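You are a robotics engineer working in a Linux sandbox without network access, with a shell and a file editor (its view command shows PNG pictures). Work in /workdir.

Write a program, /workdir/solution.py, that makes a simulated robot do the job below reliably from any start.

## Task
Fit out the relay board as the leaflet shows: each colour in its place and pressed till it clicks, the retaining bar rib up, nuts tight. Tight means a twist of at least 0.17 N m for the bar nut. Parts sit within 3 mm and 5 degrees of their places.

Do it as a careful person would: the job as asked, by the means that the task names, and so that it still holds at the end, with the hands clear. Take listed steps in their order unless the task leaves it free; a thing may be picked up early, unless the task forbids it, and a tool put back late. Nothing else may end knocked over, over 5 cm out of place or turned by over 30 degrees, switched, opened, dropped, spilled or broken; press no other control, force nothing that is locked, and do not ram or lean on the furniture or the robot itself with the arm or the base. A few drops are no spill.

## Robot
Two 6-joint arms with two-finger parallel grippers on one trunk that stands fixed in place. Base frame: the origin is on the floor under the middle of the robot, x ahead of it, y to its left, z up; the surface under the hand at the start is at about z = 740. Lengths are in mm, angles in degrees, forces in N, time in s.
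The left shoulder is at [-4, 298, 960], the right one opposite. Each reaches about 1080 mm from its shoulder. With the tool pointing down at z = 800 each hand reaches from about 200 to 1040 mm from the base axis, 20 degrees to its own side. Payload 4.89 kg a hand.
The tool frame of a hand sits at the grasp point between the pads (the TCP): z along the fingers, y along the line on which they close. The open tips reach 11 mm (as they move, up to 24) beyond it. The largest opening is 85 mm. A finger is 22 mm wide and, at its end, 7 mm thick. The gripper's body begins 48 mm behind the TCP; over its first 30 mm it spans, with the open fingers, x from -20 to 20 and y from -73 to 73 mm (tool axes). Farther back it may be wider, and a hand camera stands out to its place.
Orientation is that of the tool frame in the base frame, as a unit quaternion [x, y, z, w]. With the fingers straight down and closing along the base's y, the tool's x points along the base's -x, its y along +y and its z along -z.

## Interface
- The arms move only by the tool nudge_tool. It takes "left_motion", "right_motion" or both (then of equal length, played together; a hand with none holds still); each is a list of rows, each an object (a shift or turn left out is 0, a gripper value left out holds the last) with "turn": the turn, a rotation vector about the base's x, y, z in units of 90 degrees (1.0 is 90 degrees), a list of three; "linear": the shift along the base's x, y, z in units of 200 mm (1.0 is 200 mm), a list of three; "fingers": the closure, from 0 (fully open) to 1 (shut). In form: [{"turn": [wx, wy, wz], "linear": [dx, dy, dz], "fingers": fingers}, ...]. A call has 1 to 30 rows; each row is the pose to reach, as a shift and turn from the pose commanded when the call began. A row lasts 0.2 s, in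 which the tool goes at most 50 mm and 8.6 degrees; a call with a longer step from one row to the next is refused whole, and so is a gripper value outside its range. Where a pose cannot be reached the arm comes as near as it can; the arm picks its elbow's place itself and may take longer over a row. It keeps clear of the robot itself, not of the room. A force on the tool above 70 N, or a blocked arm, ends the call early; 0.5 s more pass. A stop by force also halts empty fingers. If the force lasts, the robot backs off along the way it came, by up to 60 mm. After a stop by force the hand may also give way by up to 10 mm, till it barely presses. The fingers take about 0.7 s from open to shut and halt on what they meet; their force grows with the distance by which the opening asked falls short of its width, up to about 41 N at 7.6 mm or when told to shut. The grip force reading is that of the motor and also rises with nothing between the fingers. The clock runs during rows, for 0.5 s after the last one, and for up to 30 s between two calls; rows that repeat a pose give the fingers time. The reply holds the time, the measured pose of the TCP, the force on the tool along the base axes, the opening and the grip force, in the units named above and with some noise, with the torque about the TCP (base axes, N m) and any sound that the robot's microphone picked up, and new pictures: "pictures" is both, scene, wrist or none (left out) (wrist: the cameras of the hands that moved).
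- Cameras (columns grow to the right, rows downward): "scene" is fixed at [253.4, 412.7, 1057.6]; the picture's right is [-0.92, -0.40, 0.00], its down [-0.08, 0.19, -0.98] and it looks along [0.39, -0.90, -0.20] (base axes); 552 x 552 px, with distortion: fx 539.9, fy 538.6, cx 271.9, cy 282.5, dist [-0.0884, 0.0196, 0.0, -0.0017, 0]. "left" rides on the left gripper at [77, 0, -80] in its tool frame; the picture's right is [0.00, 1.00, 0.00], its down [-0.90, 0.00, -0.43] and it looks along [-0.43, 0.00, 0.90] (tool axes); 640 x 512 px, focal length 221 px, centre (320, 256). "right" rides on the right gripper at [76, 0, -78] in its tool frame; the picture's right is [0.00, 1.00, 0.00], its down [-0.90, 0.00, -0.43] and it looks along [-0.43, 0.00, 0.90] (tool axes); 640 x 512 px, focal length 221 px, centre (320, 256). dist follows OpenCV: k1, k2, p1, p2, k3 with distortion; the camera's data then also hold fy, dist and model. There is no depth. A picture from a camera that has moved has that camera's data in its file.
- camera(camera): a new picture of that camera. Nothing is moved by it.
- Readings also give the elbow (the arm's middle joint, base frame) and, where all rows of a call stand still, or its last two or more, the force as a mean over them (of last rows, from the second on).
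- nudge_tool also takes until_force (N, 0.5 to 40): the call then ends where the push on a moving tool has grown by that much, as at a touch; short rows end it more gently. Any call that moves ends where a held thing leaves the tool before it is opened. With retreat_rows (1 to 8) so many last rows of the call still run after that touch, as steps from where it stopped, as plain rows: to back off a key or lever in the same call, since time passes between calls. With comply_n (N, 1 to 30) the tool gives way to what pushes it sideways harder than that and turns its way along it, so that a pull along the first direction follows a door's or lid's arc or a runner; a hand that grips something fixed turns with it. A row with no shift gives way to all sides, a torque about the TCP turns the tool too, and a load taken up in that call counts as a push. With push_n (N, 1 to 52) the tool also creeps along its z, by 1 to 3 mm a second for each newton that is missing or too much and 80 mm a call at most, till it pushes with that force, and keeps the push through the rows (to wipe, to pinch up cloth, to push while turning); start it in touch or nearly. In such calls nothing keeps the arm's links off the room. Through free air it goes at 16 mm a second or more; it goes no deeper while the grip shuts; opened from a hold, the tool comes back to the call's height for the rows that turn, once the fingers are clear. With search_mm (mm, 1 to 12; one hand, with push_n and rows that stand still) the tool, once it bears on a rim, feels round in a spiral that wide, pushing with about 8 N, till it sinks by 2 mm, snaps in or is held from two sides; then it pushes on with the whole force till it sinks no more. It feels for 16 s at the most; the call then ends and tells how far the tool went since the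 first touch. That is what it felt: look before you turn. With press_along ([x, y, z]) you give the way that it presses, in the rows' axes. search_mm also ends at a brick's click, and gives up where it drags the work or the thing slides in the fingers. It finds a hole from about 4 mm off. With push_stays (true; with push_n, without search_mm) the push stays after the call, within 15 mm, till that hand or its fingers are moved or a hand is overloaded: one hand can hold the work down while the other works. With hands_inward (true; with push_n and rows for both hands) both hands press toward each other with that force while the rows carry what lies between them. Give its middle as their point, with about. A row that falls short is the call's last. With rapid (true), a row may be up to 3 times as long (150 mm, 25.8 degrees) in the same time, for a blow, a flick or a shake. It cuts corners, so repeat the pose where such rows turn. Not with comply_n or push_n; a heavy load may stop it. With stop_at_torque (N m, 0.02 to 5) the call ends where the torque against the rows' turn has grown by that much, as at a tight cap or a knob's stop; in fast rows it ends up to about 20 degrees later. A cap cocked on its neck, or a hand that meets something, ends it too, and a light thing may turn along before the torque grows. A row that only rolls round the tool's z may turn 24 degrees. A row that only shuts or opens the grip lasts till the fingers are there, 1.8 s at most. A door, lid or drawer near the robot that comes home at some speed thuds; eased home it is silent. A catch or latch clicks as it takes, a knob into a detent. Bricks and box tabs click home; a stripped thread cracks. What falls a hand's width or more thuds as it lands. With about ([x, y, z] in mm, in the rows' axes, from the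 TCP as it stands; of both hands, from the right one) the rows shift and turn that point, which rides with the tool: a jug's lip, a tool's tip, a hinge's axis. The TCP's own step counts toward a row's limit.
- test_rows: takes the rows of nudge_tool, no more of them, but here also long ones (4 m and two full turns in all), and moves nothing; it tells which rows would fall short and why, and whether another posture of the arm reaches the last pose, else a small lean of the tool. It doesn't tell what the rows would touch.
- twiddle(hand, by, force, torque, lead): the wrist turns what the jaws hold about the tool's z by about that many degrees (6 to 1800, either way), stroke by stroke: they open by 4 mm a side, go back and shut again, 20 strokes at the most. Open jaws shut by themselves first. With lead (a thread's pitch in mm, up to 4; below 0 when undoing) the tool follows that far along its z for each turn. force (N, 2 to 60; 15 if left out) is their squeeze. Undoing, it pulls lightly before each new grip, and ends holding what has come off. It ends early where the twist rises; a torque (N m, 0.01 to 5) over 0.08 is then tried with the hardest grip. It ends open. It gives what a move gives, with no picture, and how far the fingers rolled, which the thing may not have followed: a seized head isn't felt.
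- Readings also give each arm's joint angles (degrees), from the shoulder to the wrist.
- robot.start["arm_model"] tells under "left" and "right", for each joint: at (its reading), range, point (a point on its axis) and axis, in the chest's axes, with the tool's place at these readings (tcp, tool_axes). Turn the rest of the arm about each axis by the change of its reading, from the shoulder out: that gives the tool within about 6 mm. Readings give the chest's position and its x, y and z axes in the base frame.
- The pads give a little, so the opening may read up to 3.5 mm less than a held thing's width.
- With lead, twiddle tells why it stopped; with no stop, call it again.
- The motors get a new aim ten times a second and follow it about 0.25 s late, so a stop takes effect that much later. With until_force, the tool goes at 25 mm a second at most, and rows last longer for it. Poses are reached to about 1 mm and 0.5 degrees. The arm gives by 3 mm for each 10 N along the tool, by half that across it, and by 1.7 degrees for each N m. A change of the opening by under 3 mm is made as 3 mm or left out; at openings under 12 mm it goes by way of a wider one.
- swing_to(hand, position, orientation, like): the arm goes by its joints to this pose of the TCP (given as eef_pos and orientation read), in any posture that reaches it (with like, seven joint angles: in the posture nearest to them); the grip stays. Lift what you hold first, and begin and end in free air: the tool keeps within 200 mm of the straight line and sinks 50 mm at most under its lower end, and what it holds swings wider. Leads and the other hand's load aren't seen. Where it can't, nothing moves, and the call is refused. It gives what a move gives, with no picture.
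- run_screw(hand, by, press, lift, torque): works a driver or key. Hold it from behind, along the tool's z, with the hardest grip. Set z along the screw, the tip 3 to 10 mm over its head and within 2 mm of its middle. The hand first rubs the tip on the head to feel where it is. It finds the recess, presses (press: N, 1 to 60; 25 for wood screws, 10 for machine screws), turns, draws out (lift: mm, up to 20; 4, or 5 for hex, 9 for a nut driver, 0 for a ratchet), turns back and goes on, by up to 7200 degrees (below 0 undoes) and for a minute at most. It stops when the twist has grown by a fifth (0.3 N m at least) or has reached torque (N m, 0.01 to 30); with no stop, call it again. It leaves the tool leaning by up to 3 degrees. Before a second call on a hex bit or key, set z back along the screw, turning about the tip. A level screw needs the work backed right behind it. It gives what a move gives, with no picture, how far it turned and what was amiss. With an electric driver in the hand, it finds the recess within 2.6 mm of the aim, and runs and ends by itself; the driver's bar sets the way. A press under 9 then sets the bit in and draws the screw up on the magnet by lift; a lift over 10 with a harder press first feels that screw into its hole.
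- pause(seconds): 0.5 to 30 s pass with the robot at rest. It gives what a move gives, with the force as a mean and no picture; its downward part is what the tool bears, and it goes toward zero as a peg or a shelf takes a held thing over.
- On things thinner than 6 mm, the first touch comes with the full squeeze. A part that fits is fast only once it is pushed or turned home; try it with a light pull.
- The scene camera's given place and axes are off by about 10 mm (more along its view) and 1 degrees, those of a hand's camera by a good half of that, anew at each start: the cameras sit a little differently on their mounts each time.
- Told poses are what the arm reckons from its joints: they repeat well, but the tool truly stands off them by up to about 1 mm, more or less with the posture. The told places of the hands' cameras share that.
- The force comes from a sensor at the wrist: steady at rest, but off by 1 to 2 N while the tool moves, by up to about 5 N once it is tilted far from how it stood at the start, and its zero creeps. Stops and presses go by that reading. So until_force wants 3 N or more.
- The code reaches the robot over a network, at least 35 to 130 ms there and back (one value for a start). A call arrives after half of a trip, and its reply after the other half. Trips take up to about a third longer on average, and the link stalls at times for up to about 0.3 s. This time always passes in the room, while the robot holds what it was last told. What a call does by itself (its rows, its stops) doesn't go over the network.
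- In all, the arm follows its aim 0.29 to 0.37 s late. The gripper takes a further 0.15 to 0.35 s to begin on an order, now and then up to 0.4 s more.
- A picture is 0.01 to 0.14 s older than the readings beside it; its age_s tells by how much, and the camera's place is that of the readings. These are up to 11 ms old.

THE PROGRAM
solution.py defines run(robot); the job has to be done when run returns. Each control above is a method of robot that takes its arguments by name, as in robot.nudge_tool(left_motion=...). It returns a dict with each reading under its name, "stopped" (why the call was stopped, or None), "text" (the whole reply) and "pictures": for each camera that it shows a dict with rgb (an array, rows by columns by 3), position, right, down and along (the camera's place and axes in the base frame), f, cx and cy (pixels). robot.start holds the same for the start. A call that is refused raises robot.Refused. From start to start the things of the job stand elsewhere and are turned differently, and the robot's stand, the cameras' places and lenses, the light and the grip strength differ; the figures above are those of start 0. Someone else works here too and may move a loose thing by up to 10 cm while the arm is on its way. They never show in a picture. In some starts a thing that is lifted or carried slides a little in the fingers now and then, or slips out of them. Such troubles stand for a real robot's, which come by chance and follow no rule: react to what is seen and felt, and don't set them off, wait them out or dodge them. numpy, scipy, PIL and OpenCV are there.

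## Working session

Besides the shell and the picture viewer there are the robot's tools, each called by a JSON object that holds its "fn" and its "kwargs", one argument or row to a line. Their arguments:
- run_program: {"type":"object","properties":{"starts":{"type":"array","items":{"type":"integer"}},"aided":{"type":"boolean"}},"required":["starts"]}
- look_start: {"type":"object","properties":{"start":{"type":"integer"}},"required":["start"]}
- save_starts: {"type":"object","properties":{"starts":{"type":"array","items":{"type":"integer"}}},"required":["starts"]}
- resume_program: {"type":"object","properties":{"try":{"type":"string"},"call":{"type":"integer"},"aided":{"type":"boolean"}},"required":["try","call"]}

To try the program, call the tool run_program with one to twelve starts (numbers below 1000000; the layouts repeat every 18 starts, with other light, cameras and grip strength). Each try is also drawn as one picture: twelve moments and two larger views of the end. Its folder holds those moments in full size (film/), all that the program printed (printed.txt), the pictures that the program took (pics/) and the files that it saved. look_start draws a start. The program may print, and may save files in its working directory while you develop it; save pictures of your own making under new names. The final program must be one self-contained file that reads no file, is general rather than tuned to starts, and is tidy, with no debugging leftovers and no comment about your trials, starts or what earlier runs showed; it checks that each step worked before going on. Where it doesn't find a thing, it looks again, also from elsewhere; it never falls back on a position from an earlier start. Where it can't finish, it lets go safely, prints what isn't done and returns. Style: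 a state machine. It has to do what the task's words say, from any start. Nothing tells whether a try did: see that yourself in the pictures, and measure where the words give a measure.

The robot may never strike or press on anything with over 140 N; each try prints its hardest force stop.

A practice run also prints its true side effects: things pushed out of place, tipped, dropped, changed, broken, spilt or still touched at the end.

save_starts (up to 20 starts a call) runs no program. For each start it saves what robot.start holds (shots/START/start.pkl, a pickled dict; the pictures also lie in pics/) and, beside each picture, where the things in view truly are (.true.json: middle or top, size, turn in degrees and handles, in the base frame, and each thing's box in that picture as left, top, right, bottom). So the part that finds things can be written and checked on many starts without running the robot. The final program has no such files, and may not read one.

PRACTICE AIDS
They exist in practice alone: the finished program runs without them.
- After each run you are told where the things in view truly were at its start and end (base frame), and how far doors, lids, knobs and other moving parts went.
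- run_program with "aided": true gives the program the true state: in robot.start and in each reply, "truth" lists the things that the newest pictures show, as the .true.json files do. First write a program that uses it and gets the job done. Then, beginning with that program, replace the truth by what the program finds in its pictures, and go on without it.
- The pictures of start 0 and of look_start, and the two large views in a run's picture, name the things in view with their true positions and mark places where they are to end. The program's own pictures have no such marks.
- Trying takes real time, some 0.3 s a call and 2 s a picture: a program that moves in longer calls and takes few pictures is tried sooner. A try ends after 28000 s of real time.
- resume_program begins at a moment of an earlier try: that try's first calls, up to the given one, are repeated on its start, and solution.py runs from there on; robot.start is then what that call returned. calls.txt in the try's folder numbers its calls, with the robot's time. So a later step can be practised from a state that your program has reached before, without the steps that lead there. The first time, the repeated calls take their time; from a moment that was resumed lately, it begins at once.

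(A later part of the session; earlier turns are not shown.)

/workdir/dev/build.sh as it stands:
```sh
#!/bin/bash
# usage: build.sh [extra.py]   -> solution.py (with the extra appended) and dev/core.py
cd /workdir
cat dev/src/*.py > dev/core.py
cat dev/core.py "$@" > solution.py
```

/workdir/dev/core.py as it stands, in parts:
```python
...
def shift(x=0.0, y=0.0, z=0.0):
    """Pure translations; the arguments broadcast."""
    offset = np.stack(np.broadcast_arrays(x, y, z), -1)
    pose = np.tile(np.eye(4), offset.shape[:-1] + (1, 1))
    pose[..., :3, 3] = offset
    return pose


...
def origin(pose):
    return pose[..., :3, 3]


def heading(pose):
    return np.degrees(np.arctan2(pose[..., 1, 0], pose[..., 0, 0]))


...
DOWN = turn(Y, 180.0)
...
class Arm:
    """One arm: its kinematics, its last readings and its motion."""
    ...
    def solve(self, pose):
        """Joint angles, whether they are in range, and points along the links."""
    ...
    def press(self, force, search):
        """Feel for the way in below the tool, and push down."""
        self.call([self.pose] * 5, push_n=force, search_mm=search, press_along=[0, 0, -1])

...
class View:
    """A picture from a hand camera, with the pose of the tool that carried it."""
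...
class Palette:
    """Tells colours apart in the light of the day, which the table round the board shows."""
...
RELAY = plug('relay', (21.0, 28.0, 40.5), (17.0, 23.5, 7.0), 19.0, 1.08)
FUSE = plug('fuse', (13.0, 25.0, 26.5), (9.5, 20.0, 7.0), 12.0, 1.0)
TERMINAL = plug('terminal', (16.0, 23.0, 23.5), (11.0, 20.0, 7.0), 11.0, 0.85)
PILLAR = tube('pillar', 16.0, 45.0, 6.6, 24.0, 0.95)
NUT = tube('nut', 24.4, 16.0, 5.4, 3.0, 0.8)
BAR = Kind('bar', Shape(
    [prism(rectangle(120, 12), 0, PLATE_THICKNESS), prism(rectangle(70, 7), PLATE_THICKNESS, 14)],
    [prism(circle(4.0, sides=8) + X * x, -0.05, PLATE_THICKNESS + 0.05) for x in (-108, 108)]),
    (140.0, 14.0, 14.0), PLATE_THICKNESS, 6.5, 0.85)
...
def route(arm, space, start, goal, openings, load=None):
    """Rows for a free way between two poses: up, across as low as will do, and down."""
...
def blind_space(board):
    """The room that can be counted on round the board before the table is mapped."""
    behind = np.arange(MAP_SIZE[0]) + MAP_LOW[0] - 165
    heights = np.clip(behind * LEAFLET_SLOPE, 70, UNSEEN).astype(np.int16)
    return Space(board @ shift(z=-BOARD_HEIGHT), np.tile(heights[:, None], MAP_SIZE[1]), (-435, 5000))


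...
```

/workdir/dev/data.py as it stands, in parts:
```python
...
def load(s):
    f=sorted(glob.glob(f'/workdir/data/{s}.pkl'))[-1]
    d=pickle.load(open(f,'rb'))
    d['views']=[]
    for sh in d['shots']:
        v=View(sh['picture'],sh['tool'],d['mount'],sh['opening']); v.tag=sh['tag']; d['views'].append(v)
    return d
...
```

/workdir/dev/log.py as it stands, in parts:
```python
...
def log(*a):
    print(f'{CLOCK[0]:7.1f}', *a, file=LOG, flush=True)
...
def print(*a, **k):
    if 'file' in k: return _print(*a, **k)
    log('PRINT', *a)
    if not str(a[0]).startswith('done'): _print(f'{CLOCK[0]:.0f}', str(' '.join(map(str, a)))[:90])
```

{"fn": "run_program", "kwargs": {
  "starts": [0,15,2],
  "aided": true
}}

```text
start 0: the program ran to its end; ended at 1652 s after 482 calls; force stops 0; side effects: gr nut1 was pushed out of place; picture: runs/015_start0/film.png
truly, at the start (base frame, mm): retaining bar middle [535.0, -360.0, 761.0], turned -90.0 degrees; pillar middle [488.0, -441.0, 762.0], turned -31.0 degrees; pillar middle [787.0, -343.0, 762.0], turned -14.0 degrees; orange relay middle [567.0, -181.0, 750.0], turned 43.0 degrees; blue relay middle [612.0, -106.0, 750.0], turned -140.0 degrees; blue relay middle [829.0, -233.0, 750.0], turned 47.0 degrees; orange relay middle [485.0, -123.0, 750.0], turned -95.0 degrees; red fuse plug middle [480.0, -373.0, 746.0], turned -13.0 degrees; yellow fuse plug middle [819.0, -399.0, 746.0], turned -30.0 degrees; brown fuse plug middle [739.0, -171.0, 746.0], turned -100.0 degrees; green terminal block middle [608.0, -706.0, 748.0], turned -91.0 degrees; green terminal block middle [634.0, -553.0, 748.0], turned -139.0 degrees; grey terminal block middle [714.0, -521.0, 748.0], turned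 95.0 degrees; green terminal block middle [665.0, -604.0, 748.0], turned 54.0 degrees; bar nut middle [787.0, -538.0, 748.0], turned -151.0 degrees; bar nut middle [828.0, -488.0, 748.0], turned -149.0 degrees
truly, at the end (base frame, mm): retaining bar middle [536.0, -360.0, 761.0], turned -90.0 degrees; pillar middle [488.0, -441.0, 762.0], turned -31.0 degrees; pillar middle [787.0, -343.0, 762.0], turned -14.0 degrees; orange relay middle [722.0, -288.0, 775.0], turned -89.0 degrees; blue relay middle [722.0, -384.0, 775.0], turned 90.0 degrees; blue relay middle [722.0, -336.0, 775.0], turned -90.0 degrees; orange relay middle [722.0, -433.0, 775.0], turned 91.0 degrees; red fuse plug middle [674.0, -305.0, 767.0], turned -90.0 degrees; yellow fuse plug middle [675.0, -360.0, 767.0], turned 91.0 degrees; brown fuse plug middle [675.0, -415.0, 767.0], turned -90.0 degrees; green terminal block middle [608.0, -706.0, 748.0], turned -91.0 degrees; green terminal block middle [632.0, -282.0, 766.0], turned -90.0 degrees; grey terminal block middle [714.0, -783.0, 748.0], turned 54.0 degrees; green terminal block middle [632.0, -334.0, 766.0], turned -90.0 degrees; bar nut middle [787.0, -538.0, 748.0], turned -151.0 degrees; bar nut middle [828.0, -488.0, 748.0], turned -149.0 degrees
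130 carry: a move was stopped: stopped in row 7 (right hand): the held thing left the tool; th
488 carry: a move was stopped: stopped in row 5 (right hand): the held thing left the tool; th
517 take: the fingers shut to 0 mm, not on the yellow fuse
709 set_down: the spot on the table is not free
899 carry: a move was stopped: stopped in row 5 (right hand): the held thing left the tool; th
1010 fit: the grey terminal in X3 did not go home
1088 fit: the grey terminal in X3 did not go home
1165 fit: the grey terminal in X3 did not go home
1239 fit: the grey terminal in X3 did not go home
1322 fit: the grey terminal in X3 did not go home
1399 fit: the grey terminal in X3 did not go home
1429 take: a move was stopped: stopped in row 7 (right hand): the held thing left the tool; the
1498 search: a part is missing
1574 study: the grey terminal is not where it was
1622 search: a part is missing
1652 not done: grey terminal in X3
1652 not done: green terminal in X4
1652 not done: white pillar on the left stud
1652 not done: white pillar on the right stud
1652 not done: metal bar on the pillars
1652 not done: black nut on the left stud
1652 not done: black nut on the right stud

start 15: the program ran to its end; ended at 46 s after 15 calls; force stops 0; side effects: none; picture: runs/015_start15/film.png
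truly, at the start (base frame, mm): retaining bar middle [604.0, -390.0, 761.0], turned 90.0 degrees; pillar middle [571.0, -700.0, 762.0], turned 45.0 degrees; pillar middle [658.0, -529.0, 762.0], turned 8.0 degrees; orange relay middle [680.0, -201.0, 750.0], turned 77.0 degrees; blue relay middle [594.0, -119.0, 750.0], turned -131.0 degrees; blue relay middle [711.0, -124.0, 750.0], turned -132.0 degrees; orange relay middle [521.0, -240.0, 750.0], turned -59.0 degrees; red fuse plug middle [463.0, -219.0, 746.0], turned 3.0 degrees; yellow fuse plug middle [533.0, -98.0, 746.0], turned 101.0 degrees; brown fuse plug middle [462.0, -124.0, 746.0], turned 129.0 degrees; green terminal block middle [743.0, -344.0, 748.0], turned 53.0 degrees; green terminal block middle [528.0, -581.0, 748.0], turned -175.0 degrees; grey terminal block middle [499.0, -495.0, 748.0], turned 75.0 degrees; green terminal block middle [436.0, -661.0, 748.0], turned -56.0 degrees; bar nut middle [498.0, -325.0, 748.0], turned -160.0 degrees; bar nut middle [731.0, -494.0, 748.0], turned -92.0 degrees
truly, at the end (base frame, mm): retaining bar middle [604.0, -390.0, 761.0], turned 90.0 degrees; pillar middle [571.0, -700.0, 762.0], turned 45.0 degrees; pillar middle [658.0, -529.0, 762.0], turned 8.0 degrees; orange relay middle [680.0, -201.0, 750.0], turned 77.0 degrees; blue relay middle [594.0, -119.0, 750.0], turned -131.0 degrees; blue relay middle [711.0, -124.0, 750.0], turned -132.0 degrees; orange relay middle [521.0, -240.0, 750.0], turned -59.0 degrees; red fuse plug middle [463.0, -219.0, 746.0], turned 3.0 degrees; yellow fuse plug middle [533.0, -98.0, 746.0], turned 101.0 degrees; brown fuse plug middle [462.0, -124.0, 746.0], turned 129.0 degrees; green terminal block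 middle [743.0, -344.0, 748.0], turned 53.0 degrees; green terminal block middle [528.0, -581.0, 748.0], turned -175.0 degrees; grey terminal block middle [499.0, -495.0, 748.0], turned 75.0 degrees; green terminal block middle [436.0, -661.0, 748.0], turned -56.0 degrees; bar nut middle [498.0, -325.0, 748.0], turned -160.0 degrees; bar nut middle [731.0, -494.0, 748.0], turned -92.0 degrees
44 map_table: a move fell short
46 not done: orange relay in K1
46 not done: blue relay in K2
46 not done: blue relay in K3
46 not done: orange relay in K4
46 not done: red fuse in F1
46 not done: yellow fuse in F2
46 not done: brown fuse in F3
46 not done: green terminal in X1
46 not done: green terminal in X2
46 not done: grey terminal in X3
46 not done: green terminal in X4
46 not done: white pillar on the left stud
46 not done: white pillar on the right stud
46 not done: metal bar on the pillars
46 not done: black nut on the left stud
46 not done: black nut on the right stud

start 2: the program ran to its end; ended at 1562 s after 396 calls; force stops 0; side effects: none; picture: runs/015_start2/film.png
truly, at the start (base frame, mm): retaining bar middle [704.0, 194.0, 761.0], turned -45.0 degrees; pillar middle [1029.0, 190.0, 762.0], turned 47.0 degrees; pillar middle [1019.0, 272.0, 762.0], turned -21.0 degrees; orange relay middle [921.0, 355.0, 750.0], turned 135.0 degrees; blue relay middle [848.0, 421.0, 750.0], turned 84.0 degrees; blue relay middle [540.0, 332.0, 750.0], turned -160.0 degrees; orange relay middle [641.0, 168.0, 750.0], turned 84.0 degrees; red fuse plug middle [691.0, 480.0, 746.0], turned 122.0 degrees; yellow fuse plug middle [623.0, 373.0, 746.0], turned -3.0 degrees; brown fuse plug middle [637.0, 615.0, 746.0], turned -177.0 degrees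; green terminal block middle [664.0, 416.0, 748.0], turned -2.0 degrees; green terminal block middle [781.0, 51.0, 748.0], turned 86.0 degrees; grey terminal block middle [880.0, 148.0, 748.0], turned 95.0 degrees; green terminal block middle [1054.0, 227.0, 748.0], turned -60.0 degrees; bar nut middle [996.0, 109.0, 748.0], turned 64.0 degrees; bar nut middle [739.0, 94.0, 748.0], turned 51.0 degrees
truly, at the end (base frame, mm): retaining bar middle [835.0, 327.0, 806.0], turned -45.0 degrees; pillar middle [759.0, 403.0, 776.0], turned 50.0 degrees; pillar middle [912.0, 250.0, 776.0], turned -37.0 degrees; orange relay middle [786.0, 378.0, 775.0], turned -45.0 degrees; blue relay middle [818.0, 343.0, 775.0], turned 135.0 degrees; blue relay middle [852.0, 310.0, 775.0], turned 135.0 degrees; orange relay middle [886.0, 275.0, 775.0], turned -45.0 degrees; red fuse plug middle [763.0, 332.0, 767.0], turned -45.0 degrees; yellow fuse plug middle [802.0, 293.0, 767.0], turned -45.0 degrees; brown fuse plug middle [842.0, 255.0, 767.0], turned 135.0 degrees; green terminal block middle [754.0, 281.0, 766.0], turned -45.0 degrees; green terminal block middle [717.0, 318.0, 766.0], turned 135.0 degrees; grey terminal block middle [791.0, 244.0, 766.0], turned 135.0 degrees; green terminal block middle [828.0, 208.0, 766.0], turned 135.0 degrees; bar nut middle [912.0, 250.0, 812.0], turned 49.0 degrees; bar nut middle [759.0, 403.0, 812.0], turned 99.0 degrees
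```

```bash
cd /workdir; cp -r dev/src bak/src_02; ls -la runs/015_start0 | head -20; cut -c1-330 runs/015_start15/log.txt; tail -3 runs/015_start15/calls.txt | cut -c1-300; head -60 runs/015_start0/log.txt | cut -c1-260
```

```text
total 57592
drwxr-xr-x  4 agent agent     4096 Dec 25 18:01 .
drwxr-xr-x 32 agent agent     4096 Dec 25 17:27 ..
-rw-r--r--  1 agent agent    11042 Jan  1  1970 calls.txt
drwxr-xr-x  2 agent agent     4096 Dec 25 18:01 film
-rw-r--r--  1 agent agent   916937 Jan  1  1970 film.png
-rw-r--r--  1 agent agent    94082 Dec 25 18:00 log.txt
drwxr-xr-x  2 agent agent    16384 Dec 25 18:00 pics
-rw-r--r--  1 agent agent     1187 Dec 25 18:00 printed.txt
-rw-r--r--  1 agent agent    90959 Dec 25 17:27 solution.py
-rw-r--r--  1 agent agent 57811755 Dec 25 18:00 views.pkl
    8.6 find_board [ 629.5 -362.8 1079.5] op 85.3 [1.7s #6]
   11.2 confirm_board [ 661.  -354.8  929.3] op 85.3 [0.8s #7]
   33.5 calibrate_camera [ 604.4 -334.6  882.2] op 85.3 [2.1s #13]
   43.5 map_table RAISED Trouble('a move fell short') call 16
   43.5 PRINT map_table: a move fell short
   46.2 withdraw [ 643.4 -356.2 1005.7] op 85.3 [0.3s #17]
   46.2 PRINT not done: orange relay in K1
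   46.2 PRINT not done: blue relay in K2
   46.2 PRINT not done: blue relay in K3
   46.2 PRINT not done: orange relay in K4
   46.2 PRINT not done: red fuse in F1
   46.2 PRINT not done: yellow fuse in F2
   46.2 PRINT not done: brown fuse in F3
   46.2 PRINT not done: green terminal in X1
   46.2 PRINT not done: green terminal in X2
   46.2 PRINT not done: grey terminal in X3
   46.2 PRINT not done: green terminal in X4
   46.2 PRINT not done: white pillar on the left stud
   46.2 PRINT not done: white pillar on the right stud
   46.2 PRINT not done: metal bar on the pillars
   46.2 PRINT not done: black nut on the left stud
   46.2 PRINT not done: black nut on the right stud
13 41.6 s nudge_tool
14 43.5 s nudge_tool
15 46.2 s nudge_tool
    3.3 find_board [ 535.4 -604.5 1042.2] op 85.2 [0.4s #3]
    6.1 confirm_board [ 705.2 -350.4  930.3] op 85.2 [0.8s #4]
   27.9 calibrate_camera [ 662.8 -336.1  863.1] op 85.2 [1.9s #10]
   61.9       . [ 790.1 -440.9  763.5] op 0.0 F [0.1, -0.1, 0.7] ["stopped in row 15 (right hand): the force on the tool changed by as much as was asked; the commanded pose now lies on the row's line, as far along as the tool got"]
   63.5 map_table board [ 679.2 -360.8  753.5] -0.06 mount [ 85.1   0.8 -90.4] parts 16 [28.3s #22]
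   63.5 choose orange relay at [ 565.7 -181.2  750. ] up 0.0 w28.0 (8.0, 3.0) lean 30>60 to [ 559.4 -180.7  739.5] up 1 final False [0.7s #22]
   88.4    refine v17 1.27 shift [-0.3 -0.4  0. ] turn [0.  0.  0.9] at [ 565.4 -181.6  750. ]
   88.4 approach [ 555.5 -191.   815.9] op 44.7 [1.0s #23]
   97.8 take [ 555.3 -191.1  815.3] op 27.9 [0.1s #27]
  105.4    refine v18 1.20 shift [-1.6  0.   3.7] turn [ 0.   0.5 -0. ] at [ 561.2 -179.7  804.3]
  105.4 carry [ 546.8 -194.1  821.2] op 27.9 [0.5s #29]
  111.7       . [ 547.  -193.3  774.9] op 27.9 F [1.0, 1.2, 1.1] ["stopped in row 13 (right hand): the force on the tool changed by as much as was asked; the commanded pose now lies on the row's line, as far along as the tool got"]
  115.0 set_down [ 546.6 -193.2  822.1] op 44.7 [0.0s #33]
  115.0 choose orange relay at [ 559.4 -180.7  759.7] up 1.0 w28.0 (8.0, 3.0) lean 0>0 to [ 721.5 -288.8  753.5] up 1 final True [0.2s #33]
  118.3    refine v19 1.20 shift [0.8 0.9 0. ] turn [0.  0.  0.1] at [ 560.3 -179.8  759.7]
  118.3 approach [ 559.5 -180.5  831. ] op 44.7 [0.8s #34]
  127.7 take [ 559.9 -179.9  830.4] op 28.5 [0.1s #38]
  129.8       . [ 653.5 -241.9  859.2] op 0.0 F [-0.1, 0.1, -0.2] ['stopped in row 7 (right hand): the held thing left the tool; the commanded pose is now the measured one']
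  129.8 carry RAISED Trouble('a move was stopped: stopped in row 7 (right hand): the held thing left the tool; the commanded pose is now the measured one') call 39
  129.8 PRINT carry: a move was stopped: stopped in row 7 (right hand): the held thing left the tool; the commanded pose is now the measured one
  131.3 recover [ 653.3 -242.   859.3] op 0.0 [0.0s #40]
  174.3 search board [ 679.2 -360.8  753.5] -0.06 mount [ 85.1   0.8 -90.4] parts 16 [14.5s #51]
  174.3 choose orange relay at [ 599.2 -208.2  759.7] up 1.0 w28.0 (8.0, 3.0) lean 0>0 to [ 721.5 -288.8  753.5] up 1 final True [0.2s #51]
  178.8    refine v31 1.16 shift [-0.2  0.   0. ] turn [0.  0.  0.2] at [ 599.  -208.2  759.7]
  178.8 approach [ 598.8 -207.9  830.3] op 45.3 [0.9s #52]
  188.1 take [ 599.4 -207.1  829.8] op 27.9 [0.1s #56]
  190.9    refine v32 1.27 shift [-1.2  0.   2.2] turn [-0.  -0.8 -0. ] at [ 721.2 -287.8  819.3]
  190.9 carry [ 721.2 -289.7  843.8] op 27.9 [0.5s #57]
  196.2       . [ 721.  -289.4  803.7] op 27.9 F [-0.2, 1.1, 1.2] ["stopped in row 9 (right hand): the force on the tool changed by as much as was asked; the commanded pose now lies on the row's line, as far along as the tool got"]
  202.6       . [ 720.8 -288.2  796.1] op 27.9 F [-1.2, -0.7, 4.3] ['the right tool went since the first touch: [-0.3, 1.4, -5.6]', 'heard: snap', 'stopped in row 5 (right hand): it sank and bears again, or is held from two sides; the commanded pose is now the
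  202.6 fit [ 720.8 -288.2  796.1] op 27.9 off [-0.7  1.3  0.1] [0.0s #60]
  206.9 PRINT done: orange relay in K1
  206.9 finish_step [ 720.9 -288.   843.3] op 36.9 [0.4s #62]
  206.9 choose blue relay at [ 827.1 -233.9  750. ] up 0.0 w28.0 (8.0, 3.0) lean 30>60 to [ 739.5 -100.9  739.5] up 1 final False [0.5s #62]
  211.2    refine v34 1.29 shift [ 0.6 -0.1  0. ] turn [ 0.  0. -0.] at [ 827.7 -233.9  750. ]
  211.2 approach [ 818.  -243.7  816.1] op 44.7 [0.8s #63]
  220.8 take [ 817.7 -244.3  815.5] op 27.9 [0.1s #67]
  228.1    refine v35 1.21 shift [-1.  -0.   3.2] turn [-0.   0.5  0. ] at [741.1 -99.5 805.8]
  228.1 carry [ 731.3 -116.4  822.3] op 27.9 [0.5s #69]
  236.5       . [ 735.5 -116.1  790.6] op 27.9 F [0.9, 0.9, -1.5] ['the right forearm leant on something, up to 77 N', 'hardest press of base, trunk or arm so far: 77 N', 'stops so far: 1', 'stopped in row 21 (right hand): the arm was blocked (forearm on somet
  238.2       . [ 735.6 -116.1  790.6] op 44.7 F [0.7, 0.6, -1.1] ['hardest press of base, trunk or arm so far: 77 N', 'stops so far: 1']
  239.8       . [ 735.7 -116.1  838.8] op 44.7 F [1.1, 0.7, -0.4] ['hardest press of base, trunk or arm so far: 77 N', 'stops so far: 1']
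  239.8 set_down [ 735.7 -116.1  838.8] op 44.7 [0.0s #73]
  239.8 choose blue relay at [ 739.5 -100.9  759.7] up 1.0 w28.0 (8.0, 3.0) lean 0>0 to [ 721.5 -336.8  753.5] up 1 final True [0.2s #73]
  243.1       . [ 739.5 -101.1  829.9] op 44.7 F [0.6, -0.2, 0.5] ['hardest press of base, trunk or arm so far: 77 N', 'stops so far: 1']
  243.1    refine v36 1.31 shift [ 5.5 -1.   0. ] turn [0.  0.  0.3] at [ 745.  -101.9  759.7]
  243.1 approach [ 739.5 -101.1  829.9] op 44.7 [0.8s #74]
  244.7       . [ 744.6 -101.9  822.6] op 44.7 F [0.1, 0.5, 0.5] ['hardest press of base, trunk or arm so far: 77 N', 'stops so far: 1']
  248.7       . [ 745.1 -101.8  781.8] op 44.7 F [1.0, -0.4, 0.9] ['hardest press of base, trunk or arm so far: 77 N', 'stops so far: 1']
  250.6       . [ 745.  -101.8  781.8] op 27.9 F [1.0, -0.3, 1.2] ['hardest press of base, trunk or arm so far: 77 N', 'stops so far: 1']
  252.7       . [ 744.9 -101.6  830.6] op 27.9 F [1.0, 0.3, -0.1] ['hardest press of base, trunk or arm so far: 77 N', 'stops so far: 1']
  252.7 take [ 744.9 -101.6  830.6] op 27.9 [0.1s #78]
  256.2       . [ 721.8 -337.2  844. ] op 27.9 F [0.7, 0.5, 0.6] ['hardest press of base, trunk or arm so far: 77 N', 'stops so far: 1']
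  256.2    refine v37 1.25 shift [-1.8  0.   1.7] turn [ 0.  -1.5 -0. ] at [ 721.9 -339.1  820.2]
  256.2 carry [ 721.8 -337.2  844. ] op 27.9 [0.5s #79]
  259.0       . [ 721.2 -336.1  806.5] op 27.9 F [0.6, 0.8, 0.2] ['hardest press of base, trunk or arm so far: 77 N', 'stops so far: 1']
  262.4       . [ 720.9 -335.4  801.6] op 27.9 F [-1.1, 2.6, 1.8] ['hardest press of base, trunk or arm so far: 77 N', 'stops so far: 1', "stopped in row 14 (right hand): the force on the tool changed by as much as was asked; the commanded pose now lies on the
  268.7       . [ 720.6 -334.3  795.6] op 27.9 F [-0.8, -0.3, 5.2] ['the right tool went since the first touch: [-0.3, 1.1, -5.8]', 'heard: snap', 'hardest press of base, trunk or arm so far: 77 N', 'stops so far: 1', 'stopped in row 5 (right hand): it sank an
  268.7 fit [ 720.6 -334.3  795.6] op 27.9 off [-0.9  2.4 -0.2] [0.0s #82]
  270.8       . [ 720.7 -334.3  795.6] op 36.9 F [0.4, 1.0, 0.7] ['hardest press of base, trunk or arm so far: 77 N', 'stops so far: 1']
```

```bash
cd /workdir && cat > dev/rv.py <<'E'
from data import *
import types
def views(run):
    out=[]
    with open(f'/workdir/runs/{run}/views.pkl','rb') as f:
        while True:
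            try: out.append(pickle.load(f))
            except EOFError: return out
def mkview(r,mount=None):
    pic=dict(r['picture'],rgb=cv2.imdecode(r['png'],1)[...,::-1])
    v=View(pic,r['tool'],r['mount'] if mount is None else mount,r['opening'])
    if r['white'] is not None:
        v.palette=Palette.__new__(Palette); v.palette.white=r['white']
    return v
def mkarm(s,hand='right'):
    return Arm(types.SimpleNamespace(start=pickle.load(open(f'/workdir/shots/{s%18}/start.pkl','rb'))),hand)
KINDS={k.name:k for k in (RELAY,FUSE,TERMINAL,PILLAR,NUT,BAR)}
E
cat > /tmp/a.py <<'E'
from rv import *
R=views('015_start0'); arm=mkarm(0)
r=R[35]; T=shift(735.5,-116.1,790.6)@shift(*-origin(r['tool']))@r['tool']
j,ok,L=arm.solve(T); print(j,ok,T[:3,2]); print(L)
print(arm.upper_arm,arm.forearm,arm.wrist_width,arm.wrist_length,arm.tool_length,arm.offset,arm.shoulder,arm.limits.T)
print([ (t['name'],t['centre']) for t in r['truth']][:30])
E
dev/py /tmp/a.py; grep -n "forearm\|leant\|upper arm\|wrist" runs/015_start0/log.txt runs/015_start2/log.txt | grep -v twist | cut -c1-420
```

```text
[ -1.18  53.97 103.89 197.87  40.59 137.79] True [ 0.43  0.75 -0.5 ]
[[ 403.61 -420.14 1210.  ]
 [ 424.71 -420.57 1158.13]
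 [ 445.81 -421.01 1106.27]
 [ 466.9  -421.44 1054.4 ]
 [ 488.   -421.88 1002.54]
 [ 509.1  -422.32  950.67]
 [ 530.19 -422.75  898.81]
 [ 551.29 -423.19  846.94]
 [ 550.88 -443.18  846.94]
 [ 551.89 -394.19  846.94]
 [ 552.9  -345.2   846.94]
 [ 553.91 -296.21  846.94]
 [ 546.25 -296.05  840.51]
 [ 576.88 -296.69  866.23]
 [ 607.51 -297.32  891.94]
 [ 638.14 -297.95  917.65]
 [ 621.81 -312.81  921.19]
 [ 641.33 -279.03  898.77]
 [ 660.85 -245.25  876.34]]
425.01298454578256 391.9504483725288 127.00263999999997 99.98939312313581 242.05529 133.99321999999998 [  59.83 -420.02  960.  ] [[-167.  -92.   12.  -63.   22. -172.]
 [ 167.  109.  161.  270.  158.  172.]]
[('retaining bar', [535.0, -360.0, 761.0]), ('pillar', [488.0, -441.0, 762.0]), ('pillar', [787.0, -343.0, 762.0]), ('orange relay', [722.0, -288.0, 775.0]), ('blue relay', [612.0, -106.0, 750.0]), ('blue relay', [741.0, -101.0, 809.0]), ('orange relay', [485.0, -123.0, 750.0]), ('red fuse plug', [480.0, -373.0, 746.0]), ('yellow fuse plug', [819.0, -399.0, 746.0]), ('brown fuse plug', [739.0, -171.0, 746.0]), ('green terminal block', [608.0, -706.0, 748.0]), ('green terminal block', [634.0, -553.0, 748.0]), ('grey terminal block', [714.0, -521.0, 748.0]), ('green terminal block', [665.0, -604.0, 748.0]), ('bar nut', [787.0, -538.0, 748.0]), ('bar nut', [828.0, -488.0, 748.0])]
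runs/015_start0/log.txt:40:  236.5       . [ 735.5 -116.1  790.6] op 27.9 F [0.9, 0.9, -1.5] ['the right forearm leant on something, up to 77 N', 'hardest press of base, trunk or arm so far: 77 N', 'stops so far: 1', 'stopped in row 21 (right hand): the arm was blocked (forearm on something outside); the commanded pose is now the measured one']
```

View /workdir/runs/015_start0/film.png

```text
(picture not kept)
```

```bash
cd /workdir && grep -n " 236.5\| 228.1\| 23[0-5]\." runs/015_start0/calls.txt; cat > /tmp/x.py <<'E'

def run(robot):
    np.set_printoptions(precision=1, suppress=True, linewidth=150)
    r = robot.nudge_tool(right_motion=[{}], pictures='both')
    for k in ('right_eef_pos','right_orientation','right_joint angles','right_elbow','left_eef_pos','left_elbow'): print(k, r[k])
    print(r['text'][-500:])
E
dev/build.sh /tmp/x.py
```

```text
67:67 228.1 s nudge_tool
68:68 231.2 s nudge_tool
69:69 236.5 s nudge_tool
```

{"fn": "resume_program", "kwargs": {
  "try": "015_start0",
  "call": 69
}}

```text
start 0: the program ran to its end; ended at 237 s after 1 calls; force stops 0; side effects: rb relay2 is still touched; picture: runs/016_start0/film.png
truly, at the start (base frame, mm): retaining bar middle [535.0, -360.0, 761.0], turned -90.0 degrees; pillar middle [488.0, -441.0, 762.0], turned -31.0 degrees; pillar middle [787.0, -343.0, 762.0], turned -14.0 degrees; orange relay middle [567.0, -181.0, 750.0], turned 43.0 degrees; blue relay middle [612.0, -106.0, 750.0], turned -140.0 degrees; blue relay middle [829.0, -233.0, 750.0], turned 47.0 degrees; orange relay middle [485.0, -123.0, 750.0], turned -95.0 degrees; red fuse plug middle [480.0, -373.0, 746.0], turned -13.0 degrees; yellow fuse plug middle [819.0, -399.0, 746.0], turned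 -30.0 degrees; brown fuse plug middle [739.0, -171.0, 746.0], turned -100.0 degrees; green terminal block middle [608.0, -706.0, 748.0], turned -91.0 degrees; green terminal block middle [634.0, -553.0, 748.0], turned -139.0 degrees; grey terminal block middle [714.0, -521.0, 748.0], turned 95.0 degrees; green terminal block middle [665.0, -604.0, 748.0], turned 54.0 degrees; bar nut middle [787.0, -538.0, 748.0], turned -151.0 degrees; bar nut middle [828.0, -488.0, 748.0], turned -149.0 degrees
truly, at the end (base frame, mm): retaining bar middle [536.0, -360.0, 761.0], turned -90.0 degrees; pillar middle [488.0, -441.0, 762.0], turned -31.0 degrees; pillar middle [787.0, -343.0, 762.0], turned -14.0 degrees; orange relay middle [722.0, -288.0, 775.0], turned -89.0 degrees; blue relay middle [612.0, -106.0, 750.0], turned -140.0 degrees; blue relay middle [745.0, -101.0, 777.0], turned -120.0 degrees; orange relay middle [485.0, -123.0, 750.0], turned -95.0 degrees; red fuse plug middle [480.0, -373.0, 746.0], turned -13.0 degrees; yellow fuse plug middle [819.0, -399.0, 746.0], turned -30.0 degrees; brown fuse plug middle [739.0, -171.0, 746.0], turned -100.0 degrees; green terminal block middle [608.0, -706.0, 748.0], turned -91.0 degrees; green terminal block middle [634.0, -553.0, 748.0], turned -139.0 degrees; grey terminal block middle [714.0, -521.0, 748.0], turned 95.0 degrees; bar nut middle [787.0, -538.0, 748.0], turned -151.0 degrees; bar nut middle [828.0, -488.0, 748.0], turned -149.0 degrees; red air fitting middle [760.0, 40.0, 753.0], turned -90.0 degrees
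right_eef_pos [735.5, -116.1, 790.9]
right_orientation [0.749, 0.434, 0.437, -0.246]
right_joint angles [-1.1, 54.0, 0.0, 104.0, 198.4, 40.9, 137.7]
right_elbow [404.0, -420.1, 1210.0]
left_eef_pos [380.1, 420.2, 1049.8]
left_elbow [-117.1, 331.2, 1336.1]
, 0.437, -0.246]
right_contact_force: [1.1, 0.6, -1.3]
right_mean force: [1.0, 0.68, -1.52]
right_torque: [0.09, 0.08, -0.04]
right_opening: 27.9
right_gripper_force: 40.9
right_joint angles: [-1.1, 54.0, 0.0, 104.0, 198.4, 40.9, 137.7]
right_elbow: [404.0, -420.1, 1210.0]
right joints allow a turn about the tool's z of: [30.0, -310.0]
chest position: [0.0, 0.0, 960.0]
chest axes: [[1.0, 0.0, 0.0], [0.0, 1.0, 0.0], [0.0, 0.0, 1.0]]
hardest press of base, trunk or arm so far: 77 N
stops so far: 1
```

```bash
cd /workdir && ls runs/016_start0/pics; python3 -c "
from PIL import Image
import glob
f=sorted(glob.glob('/workdir/runs/016_start0/pics/*scene.png'))[-1]
Image.open(f).resize((1104,1104),Image.BICUBIC).point(lambda v:int(255*(v/255)**0.7)).save('/tmp/m.png')"
```

```text
096_right.json
096_right.png
096_scene.json
096_scene.png
```

View /tmp/m.png

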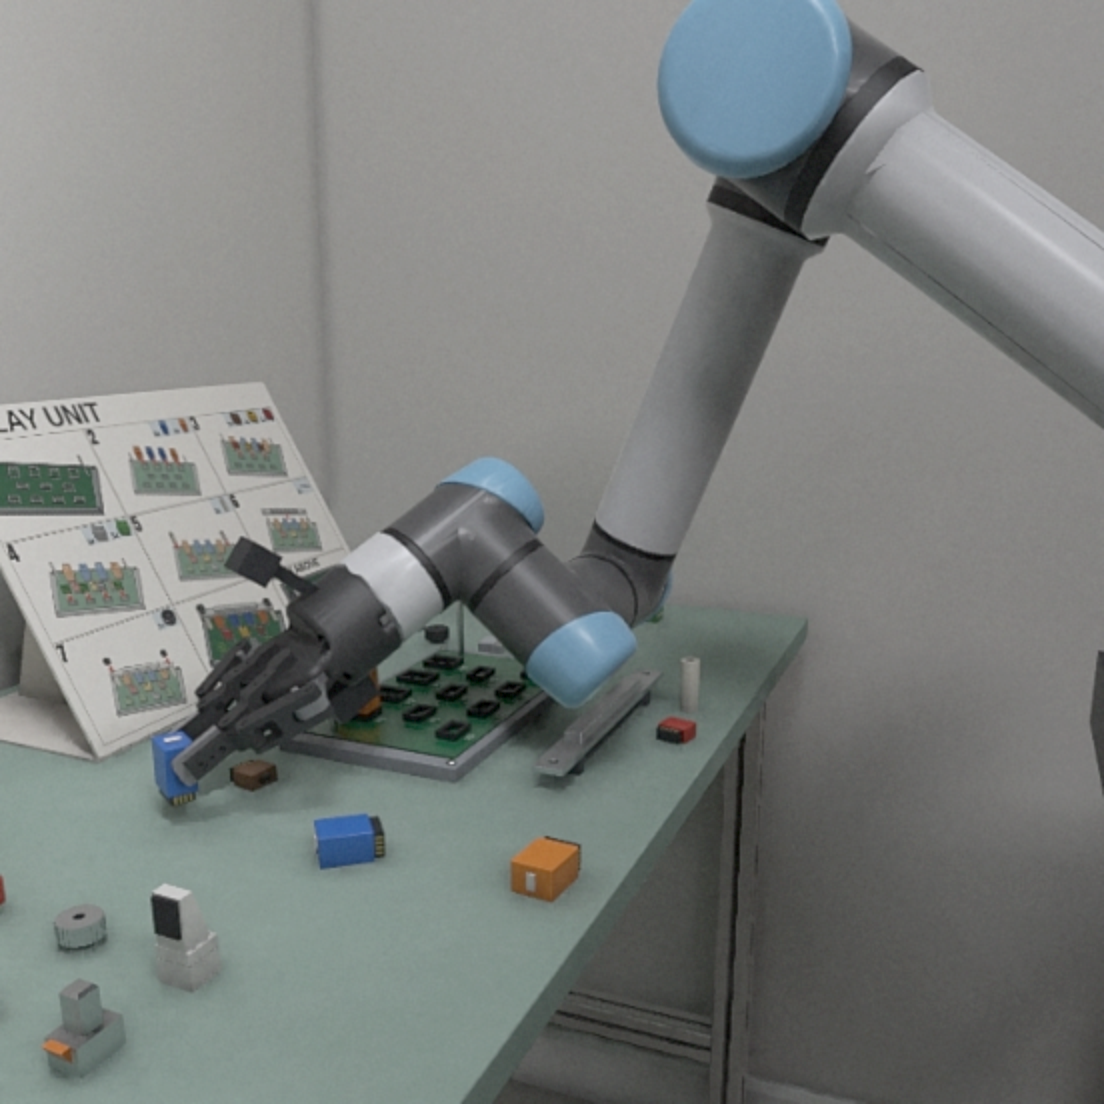

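```bash
cd /workdir && cat runs/015_start15/calls.txt | tr '\n' ';'; cat > /tmp/a.py <<'E'
from rv import *
R=views('015_start15'); arm=mkarm(15)
for r in R: print(r['n'],r['state'],r['clock'],origin(r['tool']),arm.solve(r['tool'])[0])
left=mkarm(15,'left'); b=R[-1]['board']; print(origin(b),heading(b))
for x,y in ((380,420),(330,330),(380,200)):
    P=shift(x,y,1050)@DOWN; w=route(left,blind_space(b),left.pose,P,[85]); print(None if w is None else len(w))
E
dev/build.sh; dev/py /tmp/a.py; cat > dev/lg.sh <<'E'
#!/bin/bash
# lg.sh run from to : compact log
awk -v a=${2:-0} -v b=${3:-99999} '$1+0>=a && $1+0<=b' /workdir/runs/$1/log.txt | sed -E "s/'hardest press[^']*', 'stops so far: [0-9]+'(, )?//; s/; the commanded pose.*//; s/stopped in row [0-9]+ \((right|left) hand\): //; s/the force on the tool changed by as much as was asked/TOUCH/; s/it sank and bears again, or is held from two sides/SANK/; s/the (right|left) tool went since the first touch/went/; s/ +/ /g; s/\[[0-9.]+s (#[0-9]+)\]/\1/" | grep -v '\[\]$' | cut -c1-${W:-190}
E
chmod +x dev/lg.sh; dev/lg.sh 015_start0 480 1100 | grep -v "approach \[\|take \[\|finish_step\|carry \["
```

```text
1 2.3 s nudge_tool;2 4.5 s nudge_tool;3 6.7 s nudge_tool;4 8.6 s nudge_tool;5 11.2 s nudge_tool;6 15.3 s nudge_tool;7 18.5 s nudge_tool;8 23.8 s nudge_tool;9 26.4 s nudge_tool;10 30.3 s nudge_tool;11 33.5 s nudge_tool;12 39.0 s nudge_tool;13 41.6 s nudge_tool;14 43.5 s nudge_tool;15 46.2 s nudge_tool;0 find_board 0.0 [ 436.1 -466.8 1063.1] [-27.82 -18.29 116.9   98.71  89.95 -27.82]
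1 find_board 0.0 [ 558.2  -51.7 1083.6] [23.99 15.72 80.69 96.51 90.05 24.11]
2 find_board 2.3 [ 532.1 -412.9 1080. ] [-15.68  -4.75 103.85  99.32  89.88 -15.67]
3 find_board 4.5 [ 629.5 -362.8 1079.5] [-7.75  9.34 89.16 98.53 90.13 -7.71]
4 find_board 6.7 [ 668.2  -46.3 1079.3] [20.75 29.46 61.84 91.4  90.03 20.87]
5 find_board 8.6 [ 768.2  -41.2 1079.2] [18.59 45.75 34.82 80.82 90.18 18.69]
6 confirm_board 11.2 [ 661.  -354.8  929.3] [ -6.56  20.06  98.6  118.68  90.13  -6.54]
7 calibrate_camera 15.3 [ 628.7 -352.2  888.2] [  1.47  20.61 109.31 135.1  109.5   75.01]
8 calibrate_camera 18.5 [ 604.7 -385.3  882.8] [-10.5   16.58 111.67 128.33  90.13 124.51]
9 calibrate_camera 23.8 [ 618.7 -358.8  887.5] [ -9.05  14.22 125.19 161.3   86.61  -8.21]
10 calibrate_camera 26.4 [ 706.1 -359.5  863. ] [-5.83 39.44 75.27 94.59 91.95 -5.26]
11 calibrate_camera 30.3 [ 628.8 -365.6  889.1] [-16.71  17.45 111.75 128.74  70.29 -92.05]
12 calibrate_camera 33.5 [ 604.4 -334.6  882.2] [  -5.17   17.33  110.64  127.74   89.98 -140.16]
13 map_table 39.0 [ 523.1 -354.2  942.3] [ -8.43   1.57 119.24 120.88  90.23  -8.4 ]
14 map_table 41.6 [ 524.5 -104.7  942.5] [ 20.39  13.87 104.79 118.56  90.08  20.44]
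15 withdraw 46.2 [ 643.4 -356.2 1005.7] [ -7.01  13.67  94.95 108.51  89.87  -7.07]
[ 630.59 -360.44  754.28] -0.4097272494381854
12
10
7
 488.1 . [ 778.9 -373.1 859.5] op 0.0 F [0.8, 0.7, 0.1] ['the held thing left the tool
 488.1 carry RAISED Trouble('a move was stopped: the held thing left the tool
 488.1 PRINT carry: a move was stopped: the held thing left the tool
 489.7 recover [ 779. -373.3 859.5] op 0.0 #159
 503.4 search board [ 679.2 -360.8 753.5] -0.06 mount [ 85.1 0.8 -90.4] parts 16 #162
 503.4 choose yellow fuse at [ 783.1 -419.1 746. ] up 0.0 w25.0 (5.0, 2.0) lean 20>70 to [ 699.5 -100.8 739.5] up 1 final False #162
 507.9 refine v59 1.24 shift [ 0.6 -0. 0. ] turn [0. 0. 0.5] at [ 783.7 -419.1 746. ]
 517.1 take RAISED Trouble('the fingers shut to 0 mm, not on the yellow fuse') call 167
 517.1 PRINT take: the fingers shut to 0 mm, not on the yellow fuse
 521.5 recover [ 791.1 -406.5 849.8] op 36.0 #169
 536.6 search board [ 679.2 -360.8 753.5] -0.06 mount [ 85.1 0.8 -90.4] parts 16 #172
 536.6 choose yellow fuse at [ 823. -349.7 746. ] up 0.0 w27.0 (8.0, 3.0) lean 0>0 to [ 802.8 -233.7 746. ] up 0 final False #172
 540.9 refine v63 1.26 shift [-0.2 0.2 0. ] turn [-0. 0. -0.4] at [ 822.8 -349.5 746. ]
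 553.8 refine v64 1.27 shift [-0.1 0. 0.5] turn [ 0. -0.5 0. ] at [ 799.9 -221.1 793.4]
 560.7 . [ 799. -220.5 766.3] op 26.7 F [0.4, 0.0, 1.9] ["TOUCH
 564.0 set_down [ 798.9 -220.8 814.4] op 43.5 #182
 564.0 choose yellow fuse at [ 799.4 -220.9 746. ] up 0.0 w25.0 (8.0, 3.0) lean 20>70 to [619.5 -80.7 739.5] up 1 final False #182
 568.6 refine v65 1.29 shift [-0.1 2. 0. ] turn [0. 0. 0.6] at [ 799.3 -218.9 746. ]
 582.8 refine v66 1.36 shift [ 2.6 -0. -2.9] turn [-0. 1.6 0. ] at [621.1 -81.9 804.5]
 587.3 . [635.3 -96.6 766.5] op 25.2 F [0.5, -1.4, 0.6] ["TOUCH
 590.6 set_down [635. -96.6 814.8] op 42.0 #192
 590.6 choose yellow fuse at [619.5 -80.7 752.7] up 1.0 w25.0 (8.0, 3.0) lean 0>0 to [ 674.5 -360.8 753.5] up 1 final True #192
 594.0 refine v67 1.35 shift [-0.7 0. 0. ] turn [ 0. 0. -0.1] at [618.8 -80.7 752.7]
 606.2 refine v68 1.30 shift [ 0.8 0. -1. ] turn [-0. -1.5 -0. ] at [ 673.7 -360.9 815.5]
 612.4 . [ 674.7 -360.8 795.7] op 24.9 F [-0.3, 0.4, 1.3] ["TOUCH
 620.1 . [ 672.3 -359.9 789. ] op 24.9 F [-0.3, -0.4, 5.5] ['went: [-2.4, 0.9, -6.5]', 'heard: snap', 'SANK
 620.1 fit [ 672.3 -359.9 789. ] op 24.9 off [-2.2 0.9 -0.4] #201
 624.3 PRINT done: yellow fuse in F2
 624.3 choose brown fuse at [ 738.1 -172. 746. ] up 0.0 w25.0 (8.0, 3.0) lean 20>70 to [ 659.5 -100.8 739.5] up 1 final False #203
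 627.7 refine v70 1.20 shift [0.4 0.2 0. ] turn [-0. 0. 2.2] at [ 738.4 -171.8 746. ]
 642.0 refine v71 0.94 shift [-1.9 0. 3.8] turn [ 0. -0. -0.] at [657.3 -98.6 798.3]
 648.0 . [ 674.9 -116.3 766.2] op 25.2 F [0.4, -1.1, 2.0] ["TOUCH
 651.3 set_down [ 674.8 -116.4 813.6] op 42.0 #213
 651.3 choose brown fuse at [ 659.5 -100.8 752.7] up 1.0 w25.0 (8.0, 3.0) lean 0>0 to [ 674.5 -415.8 753.5] up 1 final True #213
 655.0 refine v72 1.22 shift [-0.9 0.6 0. ] turn [ 0. 0. -0.7] at [ 658.6 -100.2 752.7]
 667.2 refine v73 1.12 shift [-1.9 0. 2.7] turn [-0. -2.6 -0. ] at [ 676.1 -416.2 812.2]
 673.5 . [ 674.1 -415.3 795.7] op 24.9 F [-1.4, 1.5, 1.9] ["TOUCH
 683.8 . [ 672.1 -414.6 789.4] op 24.9 F [-0.6, 1.4, 4.5] ['went: [-2.2, 0.7, -6.1]', 'heard: snap', 'SANK
 683.8 fit [ 672.1 -414.6 789.4] op 24.9 off [-2.5 1.2 -0.4] #222
 687.9 PRINT done: brown fuse in F3
 687.9 choose green terminal at [ 632.3 -551.5 747.5] up 0.0 w23.0 (8.0, 3.0) lean 20>70 to [ 539.1 -540.7 739.5] up 1 final False #224
 691.6 refine v75 1.22 shift [-0.3 0.1 0. ] turn [0. 0. 0.4] at [ 632. -551.4 747.5]
 705.6 refine v76 1.33 shift [ 0.4 0. -0.3] turn [0. 2.3 0. ] at [ 538.7 -540.4 799.1]
 708.9 . [ 558.1 -546.2 769.5] op 23.1 F [0.7, -0.6, 0.2] ["TOUCH
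 708.9 set_down RAISED Trouble('the spot on the table is not free') call 231
 708.9 PRINT set_down: the spot on the table is not free
 713.1 recover [ 558. -545.8 849.5] op 23.1 #233
 713.1 put_aside green terminal at [ 538.6 -540.4 798.6] up 1.0 w23.0 (8.0, 3.0) lean 70>70 to [ 559.4 -180.7 739.5] up 1 final False #233
 716.6 refine v77 1.36 shift [ 0.7 -0. -0.4] turn [-0. 1.7 -0. ] at [ 559.6 -181.1 800.1]
 722.6 . [ 578.8 -175. 764.1] op 23.1 F [0.7, -1.1, 1.1] ["TOUCH
 726.1 set_down [ 579.4 -176.1 812.3] op 39.6 #238
 726.1 choose green terminal at [ 559.4 -180.7 751.2] up 1.0 w23.0 (8.0, 3.0) lean 0>0 to [ 631.9 -282.7 753.5] up 1 final True #238
 729.8 refine v78 1.14 shift [-0.5 -0.9 0. ] turn [ 0. 0. -0.5] at [ 558.9 -181.5 751.2]
 741.2 refine v79 0.96 shift [ 3. -0. -3.2] turn [ 0. -0.2 -0. ] at [ 629.4 -282.3 816.7]
 746.3 . [ 630.5 -282.2 795.7] op 23.1 F [-1.9, 1.6, 2.3] ["TOUCH
 755.2 . [ 628.8 -282.6 787.7] op 23.1 F [-0.3, 0.7, 5.1] ['went: [-1.7, -0.4, -6.7]', 'heard: snap', 'SANK
 755.2 fit [ 628.8 -282.6 787.7] op 23.1 off [-2.8 0.1 -0.5] #247
 759.4 PRINT done: green terminal in X1
 759.4 choose green terminal at [ 663.6 -603.3 747.5] up 0.0 w23.0 (8.0, 3.0) lean 0>0 to [ 684.9 -570.6 747.5] up 0 final False #249
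 763.3 refine v81 1.08 shift [0.1 0.1 0. ] turn [ 0. -0. -0.1] at [ 663.6 -603.2 747.5]
 776.6 refine v82 1.20 shift [-1.6 0. 2.3] turn [-0. -1. 0.] at [ 678.8 -581.7 793.4]
 783.3 . [ 677. -584.2 766.3] op 22.8 F [0.6, 0.6, 1.1] ["TOUCH
 786.6 set_down [ 677. -583.8 814.2] op 39.6 #259
 786.6 choose green terminal at [ 679. -580.8 747.5] up 0.0 w23.0 (8.0, 3.0) lean 20>70 to [ 619. -620.7 739.5] up 1 final False #259
 794.2 refine v83 1.20 shift [-1.5 -1.9 0. ] turn [-0. 0. 0.4] at [ 677.5 -582.7 747.5]
 808.4 refine v84 1.20 shift [ 2.4 0. -2.4] turn [-0. 2.1 0. ] at [ 620.3 -620.4 801.9]
 814.6 . [ 636.8 -609.9 763.7] op 22.8 F [0.4, 0.3, 0.9] ["TOUCH
 817.9 set_down [ 636.9 -610.6 811.2] op 39.6 #270
 817.9 choose green terminal at [ 619. -620.7 751.2] up 1.0 w23.0 (8.0, 3.0) lean 0>0 to [ 631.9 -334.7 753.5] up 1 final True #270
 821.6 refine v85 1.09 shift [-0.6 0.3 0. ] turn [0. 0. 0.7] at [ 618.4 -620.4 751.2]
 833.5 refine v86 0.94 shift [ 3.8 -0. -4.1] turn [ 0. -1.3 0. ] at [ 627.7 -334.3 817.3]
 838.8 . [ 631.1 -334.2 796.4] op 22.8 F [-2.9, 1.6, 1.5] ["TOUCH
 847.7 . [ 629.3 -334.7 788.2] op 22.8 F [-0.3, 0.3, 5.2] ['went: [-1.8, -0.2, -6.7]', 'heard: snap', 'SANK
 847.7 fit [ 629.3 -334.7 788.2] op 22.8 off [-2.6 0. -0.5] #279
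 851.4 PRINT done: green terminal in X2
 851.4 choose grey terminal at [ 713. -519.9 747.5] up 0.0 w24.0 (8.0, 3.0) lean 0>0 to [ 693.2 -571. 747.5] up 0 final False #281
 856.6 refine v88 1.10 shift [-0.2 0.3 0. ] turn [-0. -0. -0.1] at [ 712.8 -519.6 747.5]
 868.9 refine v89 1.09 shift [-1.6 0. 1.9] turn [ 0. 2. -0.] at [ 700.5 -561.6 793.3]
 875.6 . [ 698.7 -560.8 767.9] op 24.0 F [0.1, 1.4, 1.1] ["TOUCH
 878.9 set_down [ 698.5 -561. 815.7] op 40.8 #291
 878.9 choose grey terminal at [ 699. -560.8 747.5] up 0.0 w23.0 (8.0, 3.0) lean 20>70 to [ 659. -620.8 739.5] up 1 final False #291
 883.3 refine v90 0.98 shift [0.5 0.2 0. ] turn [0. 0. 0.] at [ 699.6 -560.6 747.5]
 899.2 . [ 676. -602.2 834.7] op 0.0 F [0.8, 0.6, 0.6] ['the held thing left the tool
 899.2 carry RAISED Trouble('a move was stopped: the held thing left the tool
 899.2 PRINT carry: a move was stopped: the held thing left the tool
 901.9 recover [ 673.5 -599.8 849.5] op 0.0 #300
 951.0 search board [ 679.2 -360.8 753.5] -0.06 mount [ 85.1 0.8 -90.4] parts 16 #311
 951.0 choose grey terminal at [688.9 39.3 751.2] up 1.0 w23.0 (8.0, 3.0) lean 0>0 to [ 631.8 -386.7 753.5] up 1 final True #311
 960.0 refine v102 0.93 shift [ 0.2 -1.4 0. ] turn [ 0. 0. -11.3] at [689.2 38. 751.2]
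 972.2 refine v103 0.80 shift [-5.3 -0. 4.4] turn [ 0. -7.1 0. ] at [ 637.2 -386.6 808.4]
 978.0 . [ 630.9 -386.6 795.2] op 24.9 F [0.5, -0.1, 2.1] ["TOUCH
 991.3 . [ 628.2 -388.2 786.4] op 23.1 F [0.5, 0.0, 3.6] ['went: [-2.7, -1.6, -8.7]', 'SANK
 998.8 . [ 632. -386.5 787.6] op 23.1 F [0.2, 0.0, 1.1] ["TOUCH
 1008.3 . [ 628.3 -389. 786.4] op 23.1 F [-0.6, 0.1, 4.2] ['went: [-3.9, -2.6, -1.2]', 'SANK
 1009.8 fit RAISED Trouble('the grey terminal in X3 did not go home') call 325
 1009.8 PRINT fit: the grey terminal in X3 did not go home
 1013.2 recover [ 628.3 -389.5 849.6] op 23.1 #327
 1013.2 put_aside grey terminal at [ 631.8 -386.7 812.7] up 1.0 w23.0 (8.0, 3.0) lean 0>0 to [ 619. -560.7 739.5] up 1 final False #327
 1016.7 refine v104 0.79 shift [-1.2 -0. -2. ] turn [ 0. -6.7 -0. ] at [ 620.2 -560.5 801.2]
 1025.7 . [ 618.5 -560.6 769.6] op 23.1 F [0.6, 0.2, 1.5] ["TOUCH
 1029.0 set_down [ 618.3 -561. 817.3] op 39.3 #332
 1029.0 choose grey terminal at [ 619. -560.7 751.2] up 1.0 w23.0 (8.0, 3.0) lean 0>0 to [ 631.8 -386.7 753.5] up 1 final True #332
 1030.9 refine v105 0.84 shift [ 3.9 -1.9 0. ] turn [ 0. 0. -9.5] at [ 623. -562.7 751.2]
 1030.9 choose grey terminal at [ 623. -562.7 751.2] up 1.0 w23.0 (8.0, 3.0) lean 0>0 to [ 631.8 -386.7 753.5] up 1 final True #333
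 1033.7 refine v106 0.84 shift [0.1 0.5 0. ] turn [0. 0. 2.1] at [ 623.1 -562.2 751.2]
 1045.6 refine v107 0.82 shift [-5.1 0. 5.4] turn [-0. -8. 0.] at [ 636.6 -386.1 807.2]
 1051.7 . [ 632.5 -387.1 795.6] op 23.1 F [-0.4, 0.1, 2.1] ["TOUCH
 1069.0 . [ 633.2 -390.3 795.4] op 23.1 F [4.0, 6.5, 6.6] ['went: [0.7, -3.2, -0.2]', ]
 1074.0 . [ 632. -386.4 795.2] op 23.1 F [-0.2, 0.2, 1.5] ["TOUCH
 1086.1 . [ 628.5 -388.2 786.7] op 23.1 F [0.5, 0.1, 3.6] ['went: [-3.4, -1.9, -8.5]', 'SANK
 1087.5 fit RAISED Trouble('the grey terminal in X3 did not go home') call 347
 1087.5 PRINT fit: the grey terminal in X3 did not go home
 1090.9 recover [ 628.7 -389. 849.1] op 23.1 #349
 1090.9 put_aside grey terminal at [ 631.5 -386.1 812.5] up 1.0 w23.0 (8.0, 3.0) lean 0>0 to [ 619. -560.7 739.5] up 1 final False #349
 1094.6 refine v108 0.80 shift [-2.4 -0. -1.5] turn [-0. -2.4 -0. ] at [ 620.9 -561.2 801.3]
```

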